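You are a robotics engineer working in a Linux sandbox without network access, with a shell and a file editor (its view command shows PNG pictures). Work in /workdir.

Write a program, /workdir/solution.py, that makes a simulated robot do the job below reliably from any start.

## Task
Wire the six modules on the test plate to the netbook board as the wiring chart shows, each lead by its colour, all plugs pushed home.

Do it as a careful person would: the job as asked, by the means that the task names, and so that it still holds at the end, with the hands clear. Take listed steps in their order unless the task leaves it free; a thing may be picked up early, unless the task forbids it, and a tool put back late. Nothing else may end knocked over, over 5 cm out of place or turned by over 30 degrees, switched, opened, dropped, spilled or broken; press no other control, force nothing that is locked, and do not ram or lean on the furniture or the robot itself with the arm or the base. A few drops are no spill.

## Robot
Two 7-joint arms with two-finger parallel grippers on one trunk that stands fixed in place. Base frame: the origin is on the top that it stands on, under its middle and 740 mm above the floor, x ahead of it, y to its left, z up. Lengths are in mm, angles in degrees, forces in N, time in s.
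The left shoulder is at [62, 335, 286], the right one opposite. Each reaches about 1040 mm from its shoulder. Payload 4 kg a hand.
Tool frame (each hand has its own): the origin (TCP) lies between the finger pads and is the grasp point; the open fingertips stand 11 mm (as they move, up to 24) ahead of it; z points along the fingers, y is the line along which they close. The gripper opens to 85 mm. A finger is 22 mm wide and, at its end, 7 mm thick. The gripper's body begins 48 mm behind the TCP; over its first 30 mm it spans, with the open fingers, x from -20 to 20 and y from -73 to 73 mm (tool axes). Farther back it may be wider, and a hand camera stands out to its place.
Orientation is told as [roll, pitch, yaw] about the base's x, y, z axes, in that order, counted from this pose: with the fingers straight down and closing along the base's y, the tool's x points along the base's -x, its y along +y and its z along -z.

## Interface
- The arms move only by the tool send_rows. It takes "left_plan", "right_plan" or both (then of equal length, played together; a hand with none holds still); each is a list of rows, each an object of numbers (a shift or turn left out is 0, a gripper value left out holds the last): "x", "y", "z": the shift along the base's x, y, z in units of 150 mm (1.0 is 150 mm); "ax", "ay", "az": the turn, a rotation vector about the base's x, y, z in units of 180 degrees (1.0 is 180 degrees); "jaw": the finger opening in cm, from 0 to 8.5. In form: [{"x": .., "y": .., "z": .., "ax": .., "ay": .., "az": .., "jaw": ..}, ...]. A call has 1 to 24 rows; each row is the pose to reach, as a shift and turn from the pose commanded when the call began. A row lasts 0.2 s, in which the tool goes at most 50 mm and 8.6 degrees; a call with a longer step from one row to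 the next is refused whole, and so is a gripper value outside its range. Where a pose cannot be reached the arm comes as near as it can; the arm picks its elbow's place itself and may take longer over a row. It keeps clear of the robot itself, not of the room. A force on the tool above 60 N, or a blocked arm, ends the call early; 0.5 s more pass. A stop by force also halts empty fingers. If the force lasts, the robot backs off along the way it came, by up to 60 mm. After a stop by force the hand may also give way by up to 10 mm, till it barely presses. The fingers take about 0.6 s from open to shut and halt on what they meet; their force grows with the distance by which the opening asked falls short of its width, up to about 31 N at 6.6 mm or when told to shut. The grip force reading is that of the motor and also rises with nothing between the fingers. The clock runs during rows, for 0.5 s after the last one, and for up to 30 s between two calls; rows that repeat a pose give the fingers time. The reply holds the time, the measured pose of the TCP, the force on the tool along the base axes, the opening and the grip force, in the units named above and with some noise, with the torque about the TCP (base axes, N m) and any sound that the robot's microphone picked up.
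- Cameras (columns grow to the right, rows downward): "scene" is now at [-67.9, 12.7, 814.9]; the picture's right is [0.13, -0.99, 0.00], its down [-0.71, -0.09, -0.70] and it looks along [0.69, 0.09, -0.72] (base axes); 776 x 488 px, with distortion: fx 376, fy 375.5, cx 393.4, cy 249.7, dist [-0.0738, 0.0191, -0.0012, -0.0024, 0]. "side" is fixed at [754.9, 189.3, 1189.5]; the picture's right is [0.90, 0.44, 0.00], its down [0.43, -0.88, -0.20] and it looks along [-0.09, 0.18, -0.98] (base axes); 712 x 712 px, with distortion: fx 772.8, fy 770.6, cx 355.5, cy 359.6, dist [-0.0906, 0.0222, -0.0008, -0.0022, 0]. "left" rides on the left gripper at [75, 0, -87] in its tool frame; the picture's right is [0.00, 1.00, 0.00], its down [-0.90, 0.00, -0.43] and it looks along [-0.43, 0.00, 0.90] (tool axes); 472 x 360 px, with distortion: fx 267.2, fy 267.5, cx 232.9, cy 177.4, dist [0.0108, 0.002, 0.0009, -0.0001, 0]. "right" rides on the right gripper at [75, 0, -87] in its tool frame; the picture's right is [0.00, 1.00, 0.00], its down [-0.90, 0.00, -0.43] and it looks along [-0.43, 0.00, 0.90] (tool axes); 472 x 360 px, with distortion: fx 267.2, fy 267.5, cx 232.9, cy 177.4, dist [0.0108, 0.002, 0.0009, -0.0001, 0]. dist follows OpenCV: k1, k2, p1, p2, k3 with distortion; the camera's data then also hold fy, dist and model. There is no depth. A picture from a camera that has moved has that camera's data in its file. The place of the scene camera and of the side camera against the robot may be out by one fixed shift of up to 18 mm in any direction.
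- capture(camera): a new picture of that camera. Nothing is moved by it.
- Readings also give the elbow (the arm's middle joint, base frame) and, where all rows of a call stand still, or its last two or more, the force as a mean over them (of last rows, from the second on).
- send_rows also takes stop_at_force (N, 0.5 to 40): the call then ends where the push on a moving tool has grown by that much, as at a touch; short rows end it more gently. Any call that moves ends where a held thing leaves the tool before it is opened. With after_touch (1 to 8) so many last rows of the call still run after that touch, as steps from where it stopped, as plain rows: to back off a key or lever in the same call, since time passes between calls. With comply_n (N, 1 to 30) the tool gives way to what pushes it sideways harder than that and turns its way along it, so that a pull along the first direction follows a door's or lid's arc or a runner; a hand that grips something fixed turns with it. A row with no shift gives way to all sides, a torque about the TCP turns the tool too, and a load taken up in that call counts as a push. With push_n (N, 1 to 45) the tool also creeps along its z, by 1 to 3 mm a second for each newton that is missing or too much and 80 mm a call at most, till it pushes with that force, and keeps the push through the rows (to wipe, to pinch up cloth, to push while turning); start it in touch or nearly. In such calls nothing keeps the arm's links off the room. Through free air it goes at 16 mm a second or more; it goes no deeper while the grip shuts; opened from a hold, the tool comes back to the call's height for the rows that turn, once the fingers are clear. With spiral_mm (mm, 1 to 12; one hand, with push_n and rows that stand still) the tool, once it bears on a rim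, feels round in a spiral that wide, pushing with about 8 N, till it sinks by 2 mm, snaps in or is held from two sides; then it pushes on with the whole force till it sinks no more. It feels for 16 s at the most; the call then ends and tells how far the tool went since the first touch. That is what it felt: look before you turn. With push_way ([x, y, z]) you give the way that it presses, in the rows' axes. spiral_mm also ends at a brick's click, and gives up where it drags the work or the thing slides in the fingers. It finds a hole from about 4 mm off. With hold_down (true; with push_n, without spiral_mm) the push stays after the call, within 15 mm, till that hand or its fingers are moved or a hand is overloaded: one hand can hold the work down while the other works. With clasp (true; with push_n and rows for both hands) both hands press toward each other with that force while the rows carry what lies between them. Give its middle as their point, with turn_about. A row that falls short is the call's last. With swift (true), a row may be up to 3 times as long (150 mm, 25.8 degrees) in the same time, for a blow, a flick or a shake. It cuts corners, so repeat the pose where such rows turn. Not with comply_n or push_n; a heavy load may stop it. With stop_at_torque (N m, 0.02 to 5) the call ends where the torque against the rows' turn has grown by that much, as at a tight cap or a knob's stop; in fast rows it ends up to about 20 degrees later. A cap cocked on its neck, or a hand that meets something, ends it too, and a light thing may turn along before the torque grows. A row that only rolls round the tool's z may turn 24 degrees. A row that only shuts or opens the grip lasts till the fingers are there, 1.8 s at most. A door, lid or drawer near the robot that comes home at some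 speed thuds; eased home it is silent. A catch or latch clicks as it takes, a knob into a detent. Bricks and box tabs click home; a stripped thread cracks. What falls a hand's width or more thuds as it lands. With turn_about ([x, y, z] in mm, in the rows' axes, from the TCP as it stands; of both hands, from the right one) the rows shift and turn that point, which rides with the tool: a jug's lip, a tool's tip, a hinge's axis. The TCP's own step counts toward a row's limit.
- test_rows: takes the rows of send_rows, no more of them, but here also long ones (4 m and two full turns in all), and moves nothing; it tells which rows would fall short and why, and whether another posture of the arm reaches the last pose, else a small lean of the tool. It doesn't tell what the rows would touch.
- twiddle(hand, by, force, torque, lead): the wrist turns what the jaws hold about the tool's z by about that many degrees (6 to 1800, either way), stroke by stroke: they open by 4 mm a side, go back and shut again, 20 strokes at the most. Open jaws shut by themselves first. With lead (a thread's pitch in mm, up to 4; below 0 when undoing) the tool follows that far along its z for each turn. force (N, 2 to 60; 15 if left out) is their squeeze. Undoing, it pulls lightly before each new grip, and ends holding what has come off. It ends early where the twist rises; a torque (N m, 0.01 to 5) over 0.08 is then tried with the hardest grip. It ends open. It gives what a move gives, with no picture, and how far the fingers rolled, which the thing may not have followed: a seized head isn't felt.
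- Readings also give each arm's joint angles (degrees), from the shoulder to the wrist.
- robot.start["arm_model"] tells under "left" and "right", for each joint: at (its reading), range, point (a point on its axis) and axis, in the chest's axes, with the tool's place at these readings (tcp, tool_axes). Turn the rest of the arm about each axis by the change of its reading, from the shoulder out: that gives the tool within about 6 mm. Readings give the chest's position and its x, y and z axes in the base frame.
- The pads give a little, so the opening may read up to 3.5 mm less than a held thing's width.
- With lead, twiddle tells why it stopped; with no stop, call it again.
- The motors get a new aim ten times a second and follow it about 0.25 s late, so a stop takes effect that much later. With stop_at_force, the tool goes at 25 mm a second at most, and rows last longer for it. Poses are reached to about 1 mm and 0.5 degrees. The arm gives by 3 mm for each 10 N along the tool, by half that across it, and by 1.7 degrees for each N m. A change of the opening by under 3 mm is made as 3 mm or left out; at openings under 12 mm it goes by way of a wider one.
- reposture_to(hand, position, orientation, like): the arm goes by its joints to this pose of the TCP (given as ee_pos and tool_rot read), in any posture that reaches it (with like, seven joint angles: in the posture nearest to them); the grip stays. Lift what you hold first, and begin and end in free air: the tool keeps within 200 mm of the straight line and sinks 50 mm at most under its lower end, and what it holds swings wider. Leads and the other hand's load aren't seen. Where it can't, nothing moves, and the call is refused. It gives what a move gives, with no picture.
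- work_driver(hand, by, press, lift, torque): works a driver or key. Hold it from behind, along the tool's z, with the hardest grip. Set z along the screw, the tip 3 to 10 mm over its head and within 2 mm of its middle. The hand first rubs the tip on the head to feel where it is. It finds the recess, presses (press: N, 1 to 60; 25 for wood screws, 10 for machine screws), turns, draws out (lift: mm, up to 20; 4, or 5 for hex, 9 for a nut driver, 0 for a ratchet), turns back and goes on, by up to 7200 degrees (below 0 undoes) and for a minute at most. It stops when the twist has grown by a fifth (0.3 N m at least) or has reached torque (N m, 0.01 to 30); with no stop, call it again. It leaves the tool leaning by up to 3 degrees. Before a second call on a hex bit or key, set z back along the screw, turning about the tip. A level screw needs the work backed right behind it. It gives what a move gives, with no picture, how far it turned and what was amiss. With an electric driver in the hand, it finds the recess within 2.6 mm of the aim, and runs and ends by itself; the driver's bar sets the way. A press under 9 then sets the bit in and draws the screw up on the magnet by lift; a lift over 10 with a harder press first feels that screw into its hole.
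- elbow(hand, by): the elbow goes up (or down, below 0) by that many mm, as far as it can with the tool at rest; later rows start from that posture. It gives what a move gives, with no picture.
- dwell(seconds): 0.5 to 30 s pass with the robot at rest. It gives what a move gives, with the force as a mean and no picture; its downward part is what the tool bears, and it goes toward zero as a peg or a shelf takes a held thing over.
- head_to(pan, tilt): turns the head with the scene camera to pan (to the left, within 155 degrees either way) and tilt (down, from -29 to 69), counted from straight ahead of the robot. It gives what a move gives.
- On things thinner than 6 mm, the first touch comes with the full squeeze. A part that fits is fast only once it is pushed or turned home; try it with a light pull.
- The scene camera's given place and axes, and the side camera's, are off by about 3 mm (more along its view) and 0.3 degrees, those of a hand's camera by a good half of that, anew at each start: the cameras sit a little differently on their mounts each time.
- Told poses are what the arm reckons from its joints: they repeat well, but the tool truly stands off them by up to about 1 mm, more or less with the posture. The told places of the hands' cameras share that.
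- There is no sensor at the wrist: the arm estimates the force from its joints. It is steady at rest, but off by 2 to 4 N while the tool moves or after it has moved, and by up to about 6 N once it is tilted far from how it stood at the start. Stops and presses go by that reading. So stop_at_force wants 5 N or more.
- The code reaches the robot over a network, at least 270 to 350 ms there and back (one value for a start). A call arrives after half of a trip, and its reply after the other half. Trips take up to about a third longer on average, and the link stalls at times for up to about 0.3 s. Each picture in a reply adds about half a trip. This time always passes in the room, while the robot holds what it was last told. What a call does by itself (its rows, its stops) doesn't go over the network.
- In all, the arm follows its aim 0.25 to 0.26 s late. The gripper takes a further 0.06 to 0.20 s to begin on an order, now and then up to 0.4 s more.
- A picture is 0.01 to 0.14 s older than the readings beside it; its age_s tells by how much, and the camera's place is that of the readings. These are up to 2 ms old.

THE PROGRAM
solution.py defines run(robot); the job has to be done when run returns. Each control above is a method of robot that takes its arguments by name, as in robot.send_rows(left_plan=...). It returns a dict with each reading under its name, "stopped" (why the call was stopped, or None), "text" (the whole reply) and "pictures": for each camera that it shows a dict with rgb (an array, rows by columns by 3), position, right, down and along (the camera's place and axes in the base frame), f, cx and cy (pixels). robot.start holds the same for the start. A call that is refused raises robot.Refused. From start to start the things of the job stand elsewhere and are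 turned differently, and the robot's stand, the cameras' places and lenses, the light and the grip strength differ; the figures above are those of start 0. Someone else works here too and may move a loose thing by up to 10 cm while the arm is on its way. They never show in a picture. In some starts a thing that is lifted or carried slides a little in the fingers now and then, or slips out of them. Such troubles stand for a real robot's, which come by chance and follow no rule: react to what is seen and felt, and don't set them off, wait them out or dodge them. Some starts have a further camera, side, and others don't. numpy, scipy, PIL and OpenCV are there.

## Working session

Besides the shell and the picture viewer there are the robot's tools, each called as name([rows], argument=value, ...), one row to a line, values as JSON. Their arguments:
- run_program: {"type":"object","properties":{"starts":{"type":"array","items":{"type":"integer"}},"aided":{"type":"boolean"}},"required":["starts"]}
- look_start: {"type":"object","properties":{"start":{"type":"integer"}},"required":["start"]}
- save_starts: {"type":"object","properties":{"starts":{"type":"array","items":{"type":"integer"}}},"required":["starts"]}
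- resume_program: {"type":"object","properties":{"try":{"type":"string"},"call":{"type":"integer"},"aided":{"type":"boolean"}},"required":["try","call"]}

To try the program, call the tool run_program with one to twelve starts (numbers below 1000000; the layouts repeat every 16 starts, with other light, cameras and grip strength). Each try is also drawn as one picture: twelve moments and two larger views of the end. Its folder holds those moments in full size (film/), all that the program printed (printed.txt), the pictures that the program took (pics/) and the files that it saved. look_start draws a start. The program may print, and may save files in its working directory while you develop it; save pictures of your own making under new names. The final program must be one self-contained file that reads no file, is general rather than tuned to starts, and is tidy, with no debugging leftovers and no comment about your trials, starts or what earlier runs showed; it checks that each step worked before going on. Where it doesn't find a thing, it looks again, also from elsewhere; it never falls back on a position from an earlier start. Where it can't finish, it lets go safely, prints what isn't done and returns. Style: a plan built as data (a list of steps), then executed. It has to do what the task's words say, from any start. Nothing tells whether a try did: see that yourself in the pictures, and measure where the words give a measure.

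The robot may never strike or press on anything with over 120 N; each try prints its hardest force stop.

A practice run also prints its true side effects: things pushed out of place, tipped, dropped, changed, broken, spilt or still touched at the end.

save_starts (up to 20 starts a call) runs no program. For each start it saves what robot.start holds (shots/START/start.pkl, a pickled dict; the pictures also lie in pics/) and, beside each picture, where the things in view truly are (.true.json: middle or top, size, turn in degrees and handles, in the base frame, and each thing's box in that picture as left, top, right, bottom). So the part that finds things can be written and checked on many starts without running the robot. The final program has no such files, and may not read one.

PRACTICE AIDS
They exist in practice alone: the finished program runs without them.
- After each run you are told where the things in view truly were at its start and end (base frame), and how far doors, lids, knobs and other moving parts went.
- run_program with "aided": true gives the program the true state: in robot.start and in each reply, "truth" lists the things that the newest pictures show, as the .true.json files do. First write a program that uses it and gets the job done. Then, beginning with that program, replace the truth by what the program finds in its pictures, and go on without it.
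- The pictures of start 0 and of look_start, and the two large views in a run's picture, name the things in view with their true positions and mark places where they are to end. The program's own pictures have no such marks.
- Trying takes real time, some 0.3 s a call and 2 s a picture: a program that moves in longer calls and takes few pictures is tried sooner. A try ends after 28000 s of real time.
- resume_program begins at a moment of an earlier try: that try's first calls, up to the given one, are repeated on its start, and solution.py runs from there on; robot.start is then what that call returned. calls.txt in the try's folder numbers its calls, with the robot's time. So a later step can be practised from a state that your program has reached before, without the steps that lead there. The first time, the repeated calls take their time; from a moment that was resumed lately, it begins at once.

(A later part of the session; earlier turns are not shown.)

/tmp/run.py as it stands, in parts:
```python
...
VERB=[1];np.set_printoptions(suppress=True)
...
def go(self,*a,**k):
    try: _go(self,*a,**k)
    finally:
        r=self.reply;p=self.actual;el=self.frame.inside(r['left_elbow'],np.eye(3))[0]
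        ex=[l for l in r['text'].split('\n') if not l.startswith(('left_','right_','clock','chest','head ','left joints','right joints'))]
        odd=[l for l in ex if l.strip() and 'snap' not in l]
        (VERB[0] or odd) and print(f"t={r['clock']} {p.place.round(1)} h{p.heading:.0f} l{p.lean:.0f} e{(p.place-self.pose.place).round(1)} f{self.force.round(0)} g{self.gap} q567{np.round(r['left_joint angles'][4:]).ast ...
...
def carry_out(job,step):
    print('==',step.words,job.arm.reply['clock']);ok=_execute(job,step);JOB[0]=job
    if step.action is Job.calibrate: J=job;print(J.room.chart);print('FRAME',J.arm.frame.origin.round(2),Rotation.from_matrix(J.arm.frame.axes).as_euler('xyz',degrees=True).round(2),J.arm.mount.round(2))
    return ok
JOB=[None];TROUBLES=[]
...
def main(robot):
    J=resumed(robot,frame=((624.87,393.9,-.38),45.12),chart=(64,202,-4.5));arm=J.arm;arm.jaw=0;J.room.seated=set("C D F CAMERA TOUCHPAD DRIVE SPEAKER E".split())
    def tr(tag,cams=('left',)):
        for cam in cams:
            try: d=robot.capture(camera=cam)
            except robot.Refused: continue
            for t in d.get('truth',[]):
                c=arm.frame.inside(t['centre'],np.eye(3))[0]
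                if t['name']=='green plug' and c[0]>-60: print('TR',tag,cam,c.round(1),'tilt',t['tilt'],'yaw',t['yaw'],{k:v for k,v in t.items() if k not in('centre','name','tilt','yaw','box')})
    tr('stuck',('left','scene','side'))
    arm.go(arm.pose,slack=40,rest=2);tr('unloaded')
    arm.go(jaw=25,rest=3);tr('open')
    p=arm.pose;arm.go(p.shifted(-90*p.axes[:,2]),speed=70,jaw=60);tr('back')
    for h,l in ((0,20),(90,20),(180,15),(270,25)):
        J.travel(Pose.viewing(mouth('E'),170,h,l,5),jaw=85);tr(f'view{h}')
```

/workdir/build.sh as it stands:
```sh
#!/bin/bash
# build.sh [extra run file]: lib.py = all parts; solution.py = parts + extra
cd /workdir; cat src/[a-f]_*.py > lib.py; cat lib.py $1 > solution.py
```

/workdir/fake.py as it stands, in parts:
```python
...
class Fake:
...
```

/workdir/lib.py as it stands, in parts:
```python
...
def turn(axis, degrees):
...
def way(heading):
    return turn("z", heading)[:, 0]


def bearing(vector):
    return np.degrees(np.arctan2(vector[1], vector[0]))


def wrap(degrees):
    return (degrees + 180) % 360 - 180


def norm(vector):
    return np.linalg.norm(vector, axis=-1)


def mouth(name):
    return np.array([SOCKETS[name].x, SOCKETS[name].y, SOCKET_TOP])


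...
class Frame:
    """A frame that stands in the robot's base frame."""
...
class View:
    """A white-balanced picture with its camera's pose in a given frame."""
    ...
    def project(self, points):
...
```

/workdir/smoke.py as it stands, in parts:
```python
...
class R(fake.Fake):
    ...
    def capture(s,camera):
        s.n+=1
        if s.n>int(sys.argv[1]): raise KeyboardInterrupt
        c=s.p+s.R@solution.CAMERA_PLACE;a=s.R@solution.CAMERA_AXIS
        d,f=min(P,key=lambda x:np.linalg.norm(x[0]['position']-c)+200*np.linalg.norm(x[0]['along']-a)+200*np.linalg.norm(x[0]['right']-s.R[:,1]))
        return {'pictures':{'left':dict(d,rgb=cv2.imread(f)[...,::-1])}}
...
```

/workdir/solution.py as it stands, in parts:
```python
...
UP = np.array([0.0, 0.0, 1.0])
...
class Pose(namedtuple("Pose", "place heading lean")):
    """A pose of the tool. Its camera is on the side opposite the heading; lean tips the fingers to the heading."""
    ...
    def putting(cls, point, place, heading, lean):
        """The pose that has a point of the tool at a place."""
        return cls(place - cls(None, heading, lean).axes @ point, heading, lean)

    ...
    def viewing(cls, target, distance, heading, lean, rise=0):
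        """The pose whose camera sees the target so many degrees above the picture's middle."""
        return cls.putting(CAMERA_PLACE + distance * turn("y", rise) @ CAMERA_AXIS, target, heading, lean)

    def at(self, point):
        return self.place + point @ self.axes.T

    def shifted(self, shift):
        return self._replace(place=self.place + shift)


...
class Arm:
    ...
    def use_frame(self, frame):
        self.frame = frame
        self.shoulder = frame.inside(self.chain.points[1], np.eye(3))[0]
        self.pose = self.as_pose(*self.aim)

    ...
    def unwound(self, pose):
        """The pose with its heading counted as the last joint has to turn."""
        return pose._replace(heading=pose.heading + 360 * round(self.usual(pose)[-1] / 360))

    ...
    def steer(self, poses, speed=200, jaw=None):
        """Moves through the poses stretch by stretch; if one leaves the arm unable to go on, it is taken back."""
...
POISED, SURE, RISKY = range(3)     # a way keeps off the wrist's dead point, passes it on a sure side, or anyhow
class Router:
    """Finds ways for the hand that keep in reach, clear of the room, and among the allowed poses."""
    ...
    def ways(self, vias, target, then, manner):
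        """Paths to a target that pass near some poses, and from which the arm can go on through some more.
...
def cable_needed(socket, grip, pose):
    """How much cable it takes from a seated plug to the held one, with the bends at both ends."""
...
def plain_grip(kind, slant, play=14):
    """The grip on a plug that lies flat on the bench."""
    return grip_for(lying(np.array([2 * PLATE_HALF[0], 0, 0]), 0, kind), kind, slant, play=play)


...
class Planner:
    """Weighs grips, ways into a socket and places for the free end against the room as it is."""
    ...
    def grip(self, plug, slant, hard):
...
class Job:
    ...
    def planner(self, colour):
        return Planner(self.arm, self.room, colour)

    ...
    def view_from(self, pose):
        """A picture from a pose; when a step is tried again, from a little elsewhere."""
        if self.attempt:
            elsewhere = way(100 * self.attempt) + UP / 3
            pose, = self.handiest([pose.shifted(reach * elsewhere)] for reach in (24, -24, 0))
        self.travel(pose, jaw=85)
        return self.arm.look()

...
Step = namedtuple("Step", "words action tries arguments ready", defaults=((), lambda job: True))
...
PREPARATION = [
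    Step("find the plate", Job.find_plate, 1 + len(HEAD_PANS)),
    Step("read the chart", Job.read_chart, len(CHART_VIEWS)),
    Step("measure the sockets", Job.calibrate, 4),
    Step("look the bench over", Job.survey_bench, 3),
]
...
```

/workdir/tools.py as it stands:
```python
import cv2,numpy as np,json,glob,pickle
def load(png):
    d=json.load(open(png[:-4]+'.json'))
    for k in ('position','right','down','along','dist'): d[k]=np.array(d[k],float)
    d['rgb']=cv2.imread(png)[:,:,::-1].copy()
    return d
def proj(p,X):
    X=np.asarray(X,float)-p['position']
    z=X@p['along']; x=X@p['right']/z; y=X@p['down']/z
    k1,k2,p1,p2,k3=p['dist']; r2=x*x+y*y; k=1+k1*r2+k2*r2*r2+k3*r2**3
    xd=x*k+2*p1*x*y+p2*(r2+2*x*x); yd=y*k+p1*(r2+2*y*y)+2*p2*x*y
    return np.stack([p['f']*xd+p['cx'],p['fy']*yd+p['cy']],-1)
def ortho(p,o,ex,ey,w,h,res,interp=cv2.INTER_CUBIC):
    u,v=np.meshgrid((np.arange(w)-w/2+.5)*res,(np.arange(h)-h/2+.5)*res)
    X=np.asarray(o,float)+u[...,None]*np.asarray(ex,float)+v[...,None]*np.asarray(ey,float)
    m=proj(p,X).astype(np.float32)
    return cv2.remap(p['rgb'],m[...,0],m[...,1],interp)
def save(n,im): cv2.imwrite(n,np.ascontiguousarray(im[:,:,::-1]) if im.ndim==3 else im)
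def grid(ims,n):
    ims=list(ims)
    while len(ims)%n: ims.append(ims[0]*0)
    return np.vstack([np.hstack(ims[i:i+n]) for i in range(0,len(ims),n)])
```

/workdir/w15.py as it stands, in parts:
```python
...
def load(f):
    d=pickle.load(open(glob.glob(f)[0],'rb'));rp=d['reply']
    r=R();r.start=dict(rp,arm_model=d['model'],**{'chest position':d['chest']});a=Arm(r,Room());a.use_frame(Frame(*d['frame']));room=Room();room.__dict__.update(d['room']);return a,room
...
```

```bash
cd /workdir && grep -E "==|grip at|insert" runs/042_start539/log.txt | head -50; cat rc.py | head -40
```

```text
== find the plate 0.0
== read the chart 6.3
== measure the sockets 21.2
== look the bench over 47.0
== wire the blue lead 57.3
   grip at [ 210. -117.    4.] h 91 slant 32 jaw 31 t 107.6
   insert Entry(socket='C', heading=90) t 144.0 gap 16.7
   grip at [ 69. 156.   4.] h 212 slant 38 jaw 31 t 186.2
   insert Entry(socket='TOUCHPAD', heading=270) t 211.7 gap 16.7
== wire the white lead 238.1
   grip at [ 253. -151.    4.] h 101 slant 32 jaw 35 t 266.5
   insert Entry(socket='D', heading=270) t 307.9 gap 16.7
   grip at [ 119. -167.    4.] h 139 slant 38 jaw 31 t 343.7
   insert Entry(socket='CAMERA', heading=270) t 386.3 gap 16.7
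== wire the orange lead 410.6
   grip at [-261. -140.    4.] h 84 slant 50 jaw 31 t 439.3
   insert Entry(socket='DRIVE', heading=270) t 484.6 gap 17.3
   grip at [ 183. -160.    4.] h 148 slant 38 jaw 31 t 525.3
   insert Entry(socket='F', heading=270) t 584.5 gap 16.7
== wire the green lead 609.4
   grip at [-229.  207.    6.] h 259 slant 32 jaw 25 t 677.0
   insert Entry(socket='SPEAKER', heading=225) t 734.5 gap 10.8
   grip at [-275.  -78.    6.] h 12 slant 50 jaw 25 t 775.1
   insert Entry(socket='E', heading=60) t 803.5 gap 10.8
TROUBLE 927.4 insert < h < second_end < wire < carry_out [-261.  -76.   80.] 12 -40 gap 20.8
   grip at [-249.  -77.   14.] h -2 slant 44 jaw 29 t 963.9
   grip at [-249.  -79.   13.] h 2 slant 38 jaw 29 t 1016.7
   grip at [-219.  -85.   12.] h -8 slant 32 jaw 29 t 1141.5
   grip at [ -89. -173.   10.] h 36 slant 32 jaw 29 t 1267.0
   grip at [ -90. -171.    9.] h 43 slant 32 jaw 25 t 1375.4
== wire the red lead 1486.9
   grip at [ 289. -124.    6.] h 111 slant 32 jaw 33 t 1527.0
   insert Entry(socket='CHARGER', heading=0) t 1584.1 gap 11.1
   grip at [291. -33.   6.] h 201 slant 38 jaw 25 t 1633.7
   insert Entry(socket='B', heading=210) t 1660.5 gap 10.8
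== wire the yellow lead 1687.0
   grip at [-194.  174.    6.] h 269 slant 32 jaw 25 t 1723.4
   insert Entry(socket='FAN', heading=300) t 1763.1 gap 10.8
   grip at [260.  23.   6.] h 208 slant 44 jaw 25 t 1800.4
   insert Entry(socket='A', heading=240) t 1819.9 gap 10.8
== look the plugs over 1844.8
== wire the orange lead 1857.8
== wire the blue lead 1857.8
== wire the white lead 1857.8
== wire the green lead 1857.8
   grip at [ -90. -171.   10.] h 42 slant 32 jaw 25 t 1931.8
   grip at [ -90. -171.    9.] h 42 slant 38 jaw 25 t 2044.7
== wire the red lead 2506.4
== wire the yellow lead 2506.4
== look the plugs over 2506.4
# rc.py RUN_startS t0 t1 : recorded go calls (commanded end, model pose from joints after)
import sys,glob,pickle
from lib import *
np.set_printoptions(suppress=True)
def loadrec(r):
    m,ch,R=pickle.load(open(glob.glob(f'runs/{r}*/rec.pkl')[0],'rb'));return Chain({'arm_model':m,'chest position':ch}),R
F=Frame((624.49,394.13,-.2),turn('z',45.06))
def asp(pl,ax):
    pl,ax=F.inside(pl,ax);h=bearing(ax[:,1])-90;return f"{pl.round(1)} h{h%360:.0f} l{np.degrees(np.arctan2(ax[:,2]@way(h),-ax[2,2])):.1f}"
if __name__=='__main__':
    c,R=loadrec(sys.argv[1])
    for r in R:
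        if float(sys.argv[2])<=r['t']<=float(sys.argv[3]): print(r['t'],len(r['poses']),'cmd',asp(*r['poses'][-1]),'got',asp(*c.forward(r['q1'])[:2]) if 'q1' in r else '',np.degrees(r.get('q1',r['q0'])).round())
```

```bash
cd /workdir && cat > ob.py <<'EOF'
# orbit of the second plug round the first socket: needed vs taken by the present vias
import glob,re
from lib import *
rows=[]
for f in sorted(glob.glob('runs/04[12]_*/log.txt')+glob.glob('runs/038_*/log.txt')):
    L=open(f).read().split('\n');col=None;first=None
    for l in L:
        if l.startswith('== wire'): col=l.split()[3];first=None
        m=re.match(r"\s+grip at \[(.*?)\] h (\S+) slant (\d+)",l)
        if m: g=np.array(m[1].split(),float),float(m[2]),int(m[3])
        m=re.match(r"\s+insert Entry\(socket='(\w+)', heading=(\d+)",l)
        if m:
            if first is None or first==m[1]: first=m[1]
            else:
                h1=int(m[2]);foot=mouth(first)*[1,1,0];across=mouth(m[1])-mouth(first)
                h1=h1-360*(h1>=330)
                b0=bearing(g[0]-foot);beta=wrap(bearing(-across)-h1);beta0=wrap(b0+180-g[1])
                need=h1-g[1]+beta-beta0;took=wrap(bearing(across)-b0)
                p,q=80*way(b0),.25*across;d=np.cross(p,q)[2]/norm(p-q)
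                rows.append((col,first,m[1],round(g[1]),h1,round(beta),round(need),round(took),round(d),f[9:17]))
for r in sorted(rows):
    if abs(r[6]-r[7])>10 or r[0]=='green': print(*r, 'WRONG' if abs(r[6]-r[7])>10 else '')
import collections
print(collections.Counter((r[0],r[1],r[4],r[5],abs(r[6]-r[7])>10) for r in rows))
EOF
python3 ob.py | cut -c1-3000
```

```text
blue C TOUCHPAD 138 270 137 281 -79 -25 start543 WRONG
blue C TOUCHPAD 139 270 137 281 -79 -25 start527 WRONG
blue C TOUCHPAD 140 270 137 291 -69 -25 start503 WRONG
blue C TOUCHPAD 143 270 137 282 -78 -25 start511 WRONG
blue C TOUCHPAD 146 270 137 285 -75 -25 start526 WRONG
blue C TOUCHPAD 146 270 137 286 -74 -25 start510 WRONG
blue C TOUCHPAD 146 270 137 287 -73 -25 start545 WRONG
blue C TOUCHPAD 146 270 137 288 -72 -25 start501 WRONG
blue C TOUCHPAD 147 270 137 288 -72 -25 start533 WRONG
blue C TOUCHPAD 148 270 137 286 -74 -25 start506 WRONG
blue C TOUCHPAD 148 270 137 286 -74 -25 start538 WRONG
blue C TOUCHPAD 148 270 137 288 -72 -25 start529 WRONG
blue C TOUCHPAD 154 270 137 288 -72 -25 start535 WRONG
blue C TOUCHPAD 180 0 47 -207 153 9 start546 WRONG
blue C TOUCHPAD 225 270 137 282 -78 -25 start542 WRONG
green E SPEAKER 36 0 -40 -73 -73 -22 start532 
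green E SPEAKER 36 0 -40 -73 -73 -22 start533 
green E SPEAKER 36 0 -40 -72 -72 -22 start544 
green E SPEAKER 37 0 -40 -73 -73 -22 start500 
green E SPEAKER 37 0 -40 -73 -73 -22 start501 
green SPEAKER E 4 60 80 115 115 18 start541 
green SPEAKER E 5 60 80 114 114 18 start509 
green SPEAKER E 6 60 80 114 114 18 start508 
green SPEAKER E 6 60 80 115 115 18 start530 
green SPEAKER E 6 60 80 115 115 18 start546 
green SPEAKER E 7 60 80 113 113 18 start502 
green SPEAKER E 7 60 80 113 113 18 start540 
green SPEAKER E 8 60 80 113 113 18 start524 
green SPEAKER E 8 60 80 113 113 18 start529 
green SPEAKER E 8 60 80 113 113 18 start534 
green SPEAKER E 8 60 80 116 116 18 start525 
green SPEAKER E 9 60 80 113 113 18 start545 
green SPEAKER E 10 60 80 116 116 18 start507 
green SPEAKER E 12 60 80 116 116 18 start539 
green SPEAKER E 17 60 80 109 109 19 start538 
green SPEAKER E 18 60 80 108 108 19 start506 
green SPEAKER E 24 60 80 112 112 18 start510 
green SPEAKER E 25 60 80 99 99 20 start547 
green SPEAKER E 27 60 80 98 98 21 start527 
green SPEAKER E 36 60 80 106 106 19 start526 
green SPEAKER E 36 60 80 106 106 19 start542 
green SPEAKER E 41 60 80 110 110 19 start537 
green SPEAKER E 42 60 80 109 109 19 start505 
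green SPEAKER E 43 60 80 110 110 19 start535 
green SPEAKER E 44 60 80 109 109 19 start504 
green SPEAKER E 44 60 80 109 109 19 start536 
green SPEAKER E 48 60 80 90 90 22 start528 
green SPEAKER E 51 60 80 107 107 19 start503 
green SPEAKER E 59 60 80 88 88 22 start543 
green SPEAKER E 59 60 80 89 89 22 start531 
green SPEAKER E 60 60 80 88 88 22 start511 
orange DRIVE F 122 270 130 290 -70 -22 start528 WRONG
orange DRIVE F 141 270 130 282 -78 -22 start544 WRONG
orange DRIVE F 145 270 130 283 -77 -22 start509 WRONG
orange DRIVE F 145 270 130 284 -76 -22 start507 WRONG
orange DRIVE F 146 270 130 281 -79 -22 start525 WRONG
orange DRIVE F 146 270 130 282 -78 -22 start508 WRONG
orange DRIVE F 146 270 130 282 -78 -22 start529 WRONG
orange DRIVE F 146 270 130 283 -77 -22 start501 WRONG
orange DRIVE F 147 270 130 280 -80 -22 start547 WRONG
orange DRIVE F 147 270 130 282 -78 -22 start502 WRONG
orange DRIVE F 147 270 130 282 -78 -22 start510 WRONG
orange DRIVE F 147 270 130 282 -78 -22 start526 WRONG
orange DRIVE F 147 270 130 282 -78 -22 start535 WRONG
orange DRIVE F 147 270 130 282 -78 -22 start541 WRONG
orange DRIVE F 147 270 130 282 -78 -22 start543 WRONG
orange DRIVE F 147 270 130 283 -77 -22 start524 WRONG
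orange DRIVE F 148 270 130 282 -78 -22 start506 WRONG
orange DRIVE F 148 270 130 282 -78 -22 start511 WRONG
orange DRIVE F 148 270 130 282 -78 -22 start533 WRONG
orange DRIVE F 148 270 130 283 -77 -22 start539 WRONG
orange DRIVE F 149 270 130 280 -80 -22 start505 WRONG
orange DRIVE F 149 270 130 281 -79 -22 start542 WRONG
orange DRIVE F 149 270 130 281 -79 -22 start546 WRONG
orange DRIVE F 149 270 130 283 -77 -22 start527 WRONG
orange DRIVE F 150 270 130 280 -80 -22 start504 WRONG
orange DRIVE F 150 270 130 280 -80 -22 start534 WRONG
orange DRIVE F 150 270 130 280 -80 -22 start537 WRONG
orange DRIVE F 150 270 130 280 -80 -22 start540 WRONG
orange DRIVE F 150 270 130 281 -79 -22 start536 WRONG
orange DRIVE F 150 270 130 281 -79 -22 start538 WRONG
orange DRIVE F 151 270 130 280 -80 -22 start503 WRONG
orange DRIVE F 152 270 130 277 -83 -22 start530 WRONG
orange DRIVE F 152 270 130 280 -80 -22 start500 WRONG
orange DRIVE F 155 270 130 279 -81 -22 start532 WRONG
orange DRIVE F 160 270 130 270 -90 -22 start545 WRONG
white D CAMERA 32 270 61 272 -88 -35 start531 WRONG
white D CAMERA 36 270 61 271 -89 -34 start547 WRONG
white D CAMERA 40 270 61 270 -90 -34 start535 WRONG
white D CAMERA 44 270 61 270 -90 -34 start542 WRONG
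white D CAMERA 46 270 61 268 -92 -34 start507 WRONG
white D CAMERA 136 270 61 216 -144 -15 start543 WRONG
white D CAMERA 137 270 61 216 -144 -16 start534 WRONG
white D CAMERA 139 270 61 214 -146 -15 start539 WRONG
white D CAMERA 140 270 61 214 -146 -15 start509 WRONG
white D CAMERA 140 270 61 214 -146 -15 start510 WRONG
white D CAMERA 140 270 61 217 -143 -16 start537 WRONG
white D CAMERA 141 270 61 216 -144 -16 start501 WRONG
white D CAMERA 141 270 61 216 -144 -16 start503 WRONG
white D CAMERA 142 270 61 216 -144 -16 start504 WRONG
white D CAMERA 143 270 61 217 -143 -16 start502 WRONG
white D CAMERA 143 270 61 217 -143 -16 start525 WRONG
white D CAMERA 145 180 151 222 -138 -18 start533 WRONG
white D CAMERA 145 270 61 218 -142 -17 start526 WRONG
white D CAMERA 147 270 61 216 -144 -16 start511 WRONG
white D CAMERA 148 180 151 218 -142 -17 start505 WRONG
white D CAMERA 151 180 151 215 -145 -15 start529 WRONG
white D CAMERA 151 180 151 222 -138 -18 start536 WRONG
white D CAMERA 153 180 151 217 -143 -16 start540 WRONG
white D CAMERA 153 180 151 221 -139 -18 start527 WRONG
white D CAMERA 155 270 61 211 -149 -14 start545 WRONG
white D CAMERA 158 180 151 224 -136 -19 start506 WRONG
white D CAMERA 161 270 61 212 -148 -14 start508 WRONG
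white D CAMERA 168 270 61 212 -148 -14 start524 WRONG
white D CAMERA 169 270 61 213 -147 -15 start538 WRONG
white D CAMERA 170 180 151 219 -141 -17 start541 WRONG
yellow FAN A 200 240 126 199 -161 -8 start504 WRONG
yellow FAN A 202 240 126 202 -158 -9 start536 WRONG
yellow FAN A 203 240 126 205 -155 -10 start505 WRONG
yellow FAN A 205 240 126 204 -156 -10 start500 WRONG
yellow FAN A 205 240 126 205 -155 -10 start532 WRONG
yellow FAN A 206 240 126 203 -157 -9 start537 WRONG
yellow FAN A 206 240 126 204 -156 -10 start507 WRONG
yellow FAN A 206 240 126 204 -156 -10 start509 WRONG
yellow FAN A 206 240 126 204 -156 -10 start527 WRONG
yellow FAN A 206 240 126 205 -155 -10 start530 WRONG
yellow FAN A 206 240 126 205 -155 -10 start542 WRONG
yellow FAN A 206 240 126 205 -155 -10 start546 WRONG
yellow FAN A 207 240 126 202 -158 -9 start534 WRONG
yellow FAN A 207 240 126 203 -157 -10 start501 WRONG
yellow FAN A 207 240 126 203 -157 -9 start502 WRONG
yellow FAN A 207 240 126 203 -157 -9 start503 WRONG
yellow FAN A 207 240 126 203 -157 -9 start510 WRONG
yellow FAN A 207 240 126 203 -157 -9 start525 WRONG
yellow FAN A 207 240 126 203 -157 -9 start526 WRONG
yellow FAN A 207 240 126 203 -157 -9 start543 WRONG
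yellow FAN A 207 240 126 204 -156 -10 start506 WRONG
yellow FAN A 207 240 126 204 -156 -10 start508 WRONG
yellow FAN A 207 240 126 204 -156 -10 start511 WRONG
yellow FAN A 207 240 126 204 -156 -10 start531 WRONG
yellow FAN A 207 240 126 204 -156 -10 start533 WRONG
yellow FAN A 207 240 126 204 -156 -10 start538 WRONG
yellow FAN A 207 240 126 204 -156 -10 start540 WRONG
yellow FAN A 207 240 126 204 -156 -10 start547 WRONG
yellow FAN A 208 240 126 203 -157 -9 start529 WRONG
yellow FAN A 208 240 126 203 -157 -9 start539 WRONG
yellow FAN A 208 240 126 204 -156 -10 start541 WRONG
yellow FAN A 209 240 126 197 -163 -7 start545 WRONG
yellow FAN A 209 240 126 203 -157 -9 start524 WRONG
yellow FAN A 210 240 126 204 -156 -10 start535 WRONG
yellow FAN A 216 240 126 198 -162 -7 start528 WRONG
yellow FAN A 216 240 126 198 -162 -7 start544 WRONG
Counter({('yellow', 'FAN', 240, 126, True): 36, ('orange', 'DRIVE', 270, 130, True): 35, ('red', 'CHARGER', 225, 73, False): 33, ('green', 'SPEAKER', 60, 80, False): 31, ('blue', 'C', 270, 137, False): 23, ('white', 'D', 270, 61, True): 22, ('blue', 'C', 270, 137, True): 14, ('white', 'D', 180, 151, True): 8, ('white', 'CAMERA', 270, -119, False): 6, ('green', 'E', 0, -40, False): 5, ('red', 'CHARGER', 240, 58, False): 2, ('orange', 'DRIVE', 0, 40, False): 1, ('red', 'CHARGER', 210, 88, False): 1, ('blue', 'C', 0, 47, True): 1})
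```

```bash
cd /workdir && ls runs/043_start539/pics runs/043_start539; cat sh.py | head -20; for s in 524 525 527 529 530 534 539 545 546 547; do echo $s $(ls runs/04[12]_start$s/pics | grep -c side); done; grep -n -E "^ *(3[5-8][0-9])\b" runs/042_start539/calls.txt | cut -c1-150
```

```text
runs/043_start539:
calls.txt
film
film.png
log.txt
pics
printed.txt
solution.py

runs/043_start539/pics:
432_left.json
432_left.png
433_scene.json
433_scene.png
434_side.json
434_side.png
436_left.json
436_left.png
438_left.json
438_left.png
import sys
from tools import *
# sh.py run cols scale ids...   (ids: number, or a-b, or 'all')
run=glob.glob(f'runs/{sys.argv[1]}*')[0];n=int(sys.argv[2]);sc=float(sys.argv[3])
fs=sorted(glob.glob(run+'/pics/*.png'),key=lambda f:int(f.split('/')[-1].split('_')[0]));sel=[]
for a in sys.argv[4:]:
    lo,hi=(a.split('-')+[a])[:2]
    sel+=[f for f in fs if int(lo)<=int(f.split('/')[-1].split('_')[0])<=int(hi)]
ims=[]
for f in sel:
    im=cv2.imread(f);w,h=int(472*sc),int(360*sc);k=min(w/im.shape[1],h/im.shape[0])
    im=cv2.resize(im,None,fx=k,fy=k,interpolation=cv2.INTER_CUBIC if k>1 else cv2.INTER_AREA);o=np.zeros((h,w,3),np.uint8);o[:im.shape[0],:im.shape[1]]=im[:h,:w]
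    cv2.putText(o,f.split('/')[-1][:-4],(4,16),0,.55,(255,0,255),2);ims.append(o)
cv2.imwrite('v/a.png',grid(ims,n));print(len(ims))
524 2
525 2
527 2
529 2
530 2
534 2
539 2
545 2
546 2
547 2
350:350 782.9 s send_rows
351:351 784.4 s send_rows
352:352 785.8 s send_rows
353:353 787.9 s send_rows
354:354 789.8 s send_rows
355:355 796.5 s send_rows
356:356 798.3 s reposture_to
357:357 799.9 s reposture_to
358:358 801.7 s send_rows
359:359 803.5 s send_rows
360:360 805.0 s send_rows
361:361 806.5 s send_rows
362:362 807.9 s send_rows
363:363 809.4 s send_rows
364:364 810.7 s send_rows
365:365 811.9 s send_rows
366:366 813.2 s send_rows
367:367 814.4 s send_rows
368:368 815.7 s send_rows
369:369 817.0 s send_rows
370:370 818.2 s send_rows
371:371 819.5 s send_rows
372:372 820.8 s send_rows
373:373 822.0 s send_rows
374:374 823.3 s send_rows
375:375 824.6 s send_rows
376:376 825.8 s send_rows
377:377 827.1 s send_rows
378:378 828.4 s send_rows
379:379 829.6 s send_rows
380:380 830.9 s send_rows
381:381 832.1 s send_rows
382:382 833.4 s send_rows
383:383 834.6 s send_rows
384:384 836.5 s send_rows
385:385 838.1 s send_rows
386:386 840.0 s send_rows
387:387 841.6 s send_rows
388:388 843.5 s send_rows
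389:389 845.0 s send_rows
```

```bash
cd /workdir && python3 - <<'EOF'
import cv2,numpy as np
im=cv2.imread('runs/043_start539/pics/434_side.png');print(im.shape)
import json
from lib import *
F=Frame((624.49,394.13,-.2),turn('z',45.06))
v=View(dict(json.load(open('runs/043_start539/pics/434_side.json')),rgb=im[...,::-1]),F,on_hand=False)
u,w=v.project([-60,-35,50]).astype(int);print(u,w,v.place)
a=cv2.resize(im[w-70:w+70,u-70:u+70],None,fx=4,fy=4,interpolation=cv2.INTER_CUBIC)
b=cv2.resize(cv2.imread('runs/043_start539/pics/438_left.png'),None,fx=560/360,fy=560/360,interpolation=cv2.INTER_CUBIC)
cv2.imwrite('v/a.png',np.hstack([a,b]))
EOF
```

```text
(712, 712, 3)
327 383 [-316.86627211 -267.61936888 1149.        ]
```

View /workdir/v/a.png

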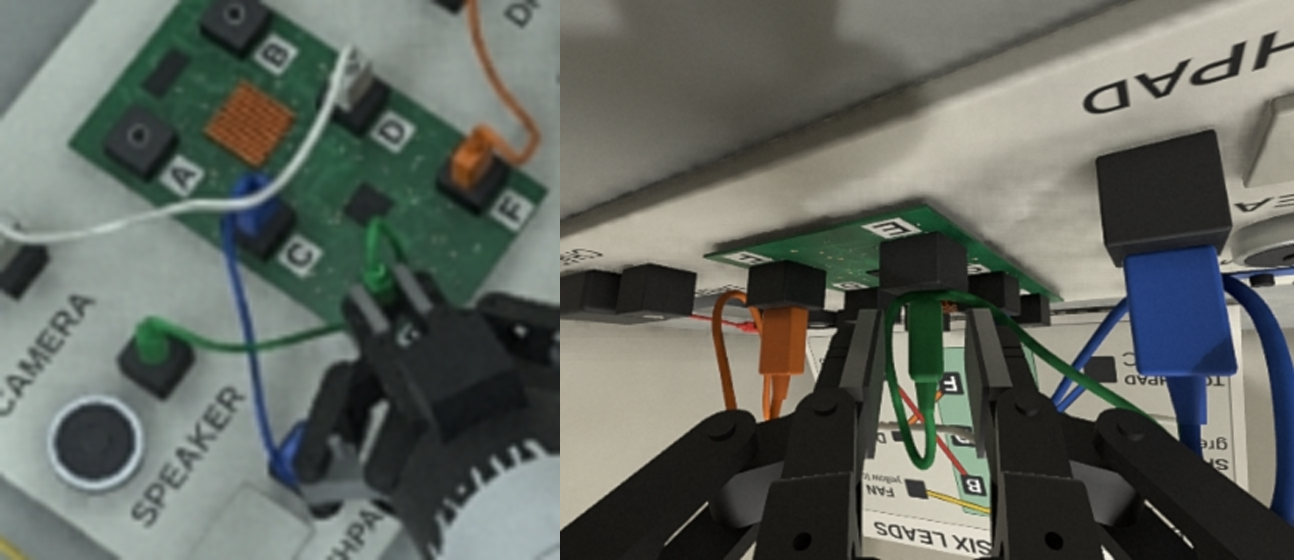

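```bash
cd /workdir
cat > e11.py <<'EOF'
import os
S=int(os.getcwd().split('start')[-1]) if 'start' in os.getcwd() else 0
VAR=S//16%4
def bring_over(self, grip, first, entry, back=False):
    def tip_at(share):
        return foot + share * across + UP * (20 + np.sqrt(max(120 ** 2 - norm(share * across) ** 2, 35 ** 2)))
    def upright(tip):
        return arm.unwound(Pose.putting(grip.tip, tip, entry.heading, grip.slant))
    arm = self.arm
    foot, across = mouth(first) * [1, 1, 0], mouth(entry.socket) - mouth(first)
    out, over = way(bearing(grip.pose.place - foot)), upright(tip_at(1))
    stops = [grip.pose.shifted(UP * 3), grip.pose.shifted(UP * 50 - out * 25),
             Pose.putting(grip.middle, foot + 80 * out + UP * 140, grip.pose.heading, -20),
             Pose.putting(grip.middle, foot + 0.25 * across + UP * 150, over.heading, -5),
             upright(tip_at(0.6)), over, upright(mouth(entry.socket) + UP * 18)]
    if VAR>=2:
        orbit=wrap(bearing(across)-bearing(out))
        stops[3]=Pose.putting(grip.middle, foot + 75*way(bearing(out)+orbit/2) + UP * 145, over.heading, -5)
        stops[4]=upright(tip_at(0)+75*way(bearing(out)+orbit*.8)-UP*25)
    _, lifted, *vias, above, end = stops[::-1] if back else stops
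    most = max(175, *(cable_needed(first, grip, pose) + 4 for pose in (lifted, above)))
    arm.go(lifted, speed=80)
    router=Router(arm,self.room,0,lambda pose: cable_needed(first, grip, pose) < most)
    path=next(p for m in (POISED,SURE,RISKY) for p in router.ways(vias,above,[end],m))
    for p in path:
        arm.steer([p],130);print('VIA',p.at(grip.middle).round(),round(p.heading),round(p.lean),round(cable_needed(first,grip,p)));snap(self)
    arm.go(end, speed=80);snap(self);self.robot.capture(camera='left')
def snap(J):
    with suppress(J.robot.Refused): J.robot.capture(camera='side')
Job.bring_over=bring_over
_tr=Planner.trails
def trails(self,grip):
    for cost,lay in _tr(self,grip):
        if lay and lay.entry.socket=='SPEAKER' and 185<=lay.trail<=205: yield cost,lay
Planner.trails=trails
_en=Planner.entries
def entries(self,socket,grip,*b):
    o=_en(self,socket,grip,*b)
    if socket=='E' and b:
        if VAR%2: o=[x for x in o if x[1].heading>=105 and x[1].heading<=150] or o
    return o
Planner.entries=entries
def main(robot):
    VERB[0]=0
    J=Job(robot);JOB[0]=J
    for step in PREPARATION: carry_out(J,step)
    J.room.seated=set("C D F CAMERA TOUCHPAD DRIVE".split())
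    print('E entries',[(round(c,1),e.heading) for c,e in _en(J.planner('green'),'E',plain_grip('jack',44),'SPEAKER')])
    carry_out(J,Step('wire green',Job.wire,2,('green',)))
    for h,l in ((270,15),(90,10)):
        J.view_from(Pose.viewing(mouth('E')+[-25,20,10],220,h,l,10))
EOF
cat dev.py e11.py > /tmp/run.py; ./build.sh /tmp/run.py; python3 - <<'EOF'
from fake import *
r=Fake(11);J=Job(r);arm=J.arm;arm.use_frame(Frame((624.49,394.13,-.2),turn('z',45.06)))
J.room.wiring={'red': ('CHARGER', 'B'), 'orange': ('DRIVE', 'F'), 'yellow': ('FAN', 'A'), 'green': ('SPEAKER', 'E'), 'blue': ('TOUCHPAD', 'C'), 'white': ('CAMERA','D')}
J.room.chart=np.array([64,202,-4.5]);J.room.seated=set("C D F CAMERA TOUCHPAD DRIVE".split())
for sl in (32,38,44,50): print(sl,[(round(c,1),e.heading) for c,e in J.planner('green').entries('E',plain_grip('jack',sl),'SPEAKER')])
EOF
python3 -c "import ast;ast.parse(open('solution.py').read())"; for s in 11 2 12 13 1 6; do ls shots/$s/pics | grep -c side.png; done
```

```text
32 [(np.float64(0.9), 0), (np.float64(0.9), 15), (np.float64(1.5), 30), (np.float64(1.6), 45), (np.float64(0.9), 60), (np.float64(0.3), 75), (np.float64(1.1), 195), (np.float64(1.3), 210), (np.float64(3.2), 225), (np.float64(2.2), 240), (np.float64(2.0), 255), (np.float64(1.6), 270), (np.float64(1.3), 285), (np.float64(1.8), 300), (np.float64(3.8), 315), (np.float64(1.7), 345)]
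38 [(np.float64(1.5), 0), (np.float64(1.5), 15), (np.float64(1.8), 30), (np.float64(1.6), 45), (np.float64(0.9), 60), (np.float64(1.9), 75), (np.float64(3.4), 195), (np.float64(2.1), 210), (np.float64(3.2), 240), (np.float64(2.3), 255), (np.float64(1.8), 270), (np.float64(1.5), 285), (np.float64(4.4), 300), (np.float64(1.7), 345)]
44 [(np.float64(2.0), 0), (np.float64(2.0), 15), (np.float64(2.1), 30), (np.float64(2.0), 45), (np.float64(0.9), 60), (np.float64(4.4), 240), (np.float64(3.3), 255), (np.float64(2.0), 270), (np.float64(2.4), 285), (np.float64(2.6), 330), (np.float64(2.0), 345)]
50 [(np.float64(2.9), 0), (np.float64(2.8), 15), (np.float64(2.9), 30), (np.float64(3.6), 45), (np.float64(1.0), 60), (np.float64(4.7), 255), (np.float64(2.2), 270), (np.float64(3.9), 285), (np.float64(3.8), 330), (np.float64(3.1), 345)]
1
1
1
1
1
1
```

```bash
cd /workdir && python3 - <<'EOF'
s=open('e11.py').read()
s=s.replace("if VAR%2: o=[x for x in o if x[1].heading>=105 and x[1].heading<=150] or o","if VAR==1: o=[x for x in o if 255<=x[1].heading<=300] or o")
s=s.replace("    _, lifted, *vias","""    if VAR==3:
        stops[3]=Pose.putting(grip.middle, foot + 100*way(bearing(out)+orbit/2) + UP * 145, over.heading, -5)
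        stops[4]=upright(tip_at(0)+100*way(bearing(out)+orbit*.8)-UP*25)
        stops[5]=upright(tip_at(1)+UP*25)
    _, lifted, *vias""")
open('e11.py','w').write(s)
EOF
cat dev.py e11.py > /tmp/run.py; ./build.sh /tmp/run.py; cat smoke.py | head -30
```

```text
# runs solution.run against the fake robot; pictures come from the nearest recorded view of an earlier run
import fake,solution,glob,json,cv2,numpy as np,os,sys,tempfile
RUN=os.path.abspath('runs/030_start105');P=[(json.load(open(f)),f[:-4]+'png') for f in sorted(glob.glob(RUN+'/pics/*_left.json'))]
class R(fake.Fake):
    n=0
    def capture(s,camera):
        s.n+=1
        if s.n>int(sys.argv[1]): raise KeyboardInterrupt
        c=s.p+s.R@solution.CAMERA_PLACE;a=s.R@solution.CAMERA_AXIS
        d,f=min(P,key=lambda x:np.linalg.norm(x[0]['position']-c)+200*np.linalg.norm(x[0]['along']-a)+200*np.linalg.norm(x[0]['right']-s.R[:,1]))
        return {'pictures':{'left':dict(d,rgb=cv2.imread(f)[...,::-1])}}
r=R(9);os.chdir(tempfile.mkdtemp());out=sys.stdout
try: solution.run(r)
except KeyboardInterrupt: pass
sys.stdout=out
if os.path.exists('log.txt'): print(open('log.txt').read()[-1500:])
print(os.listdir('.'))
```

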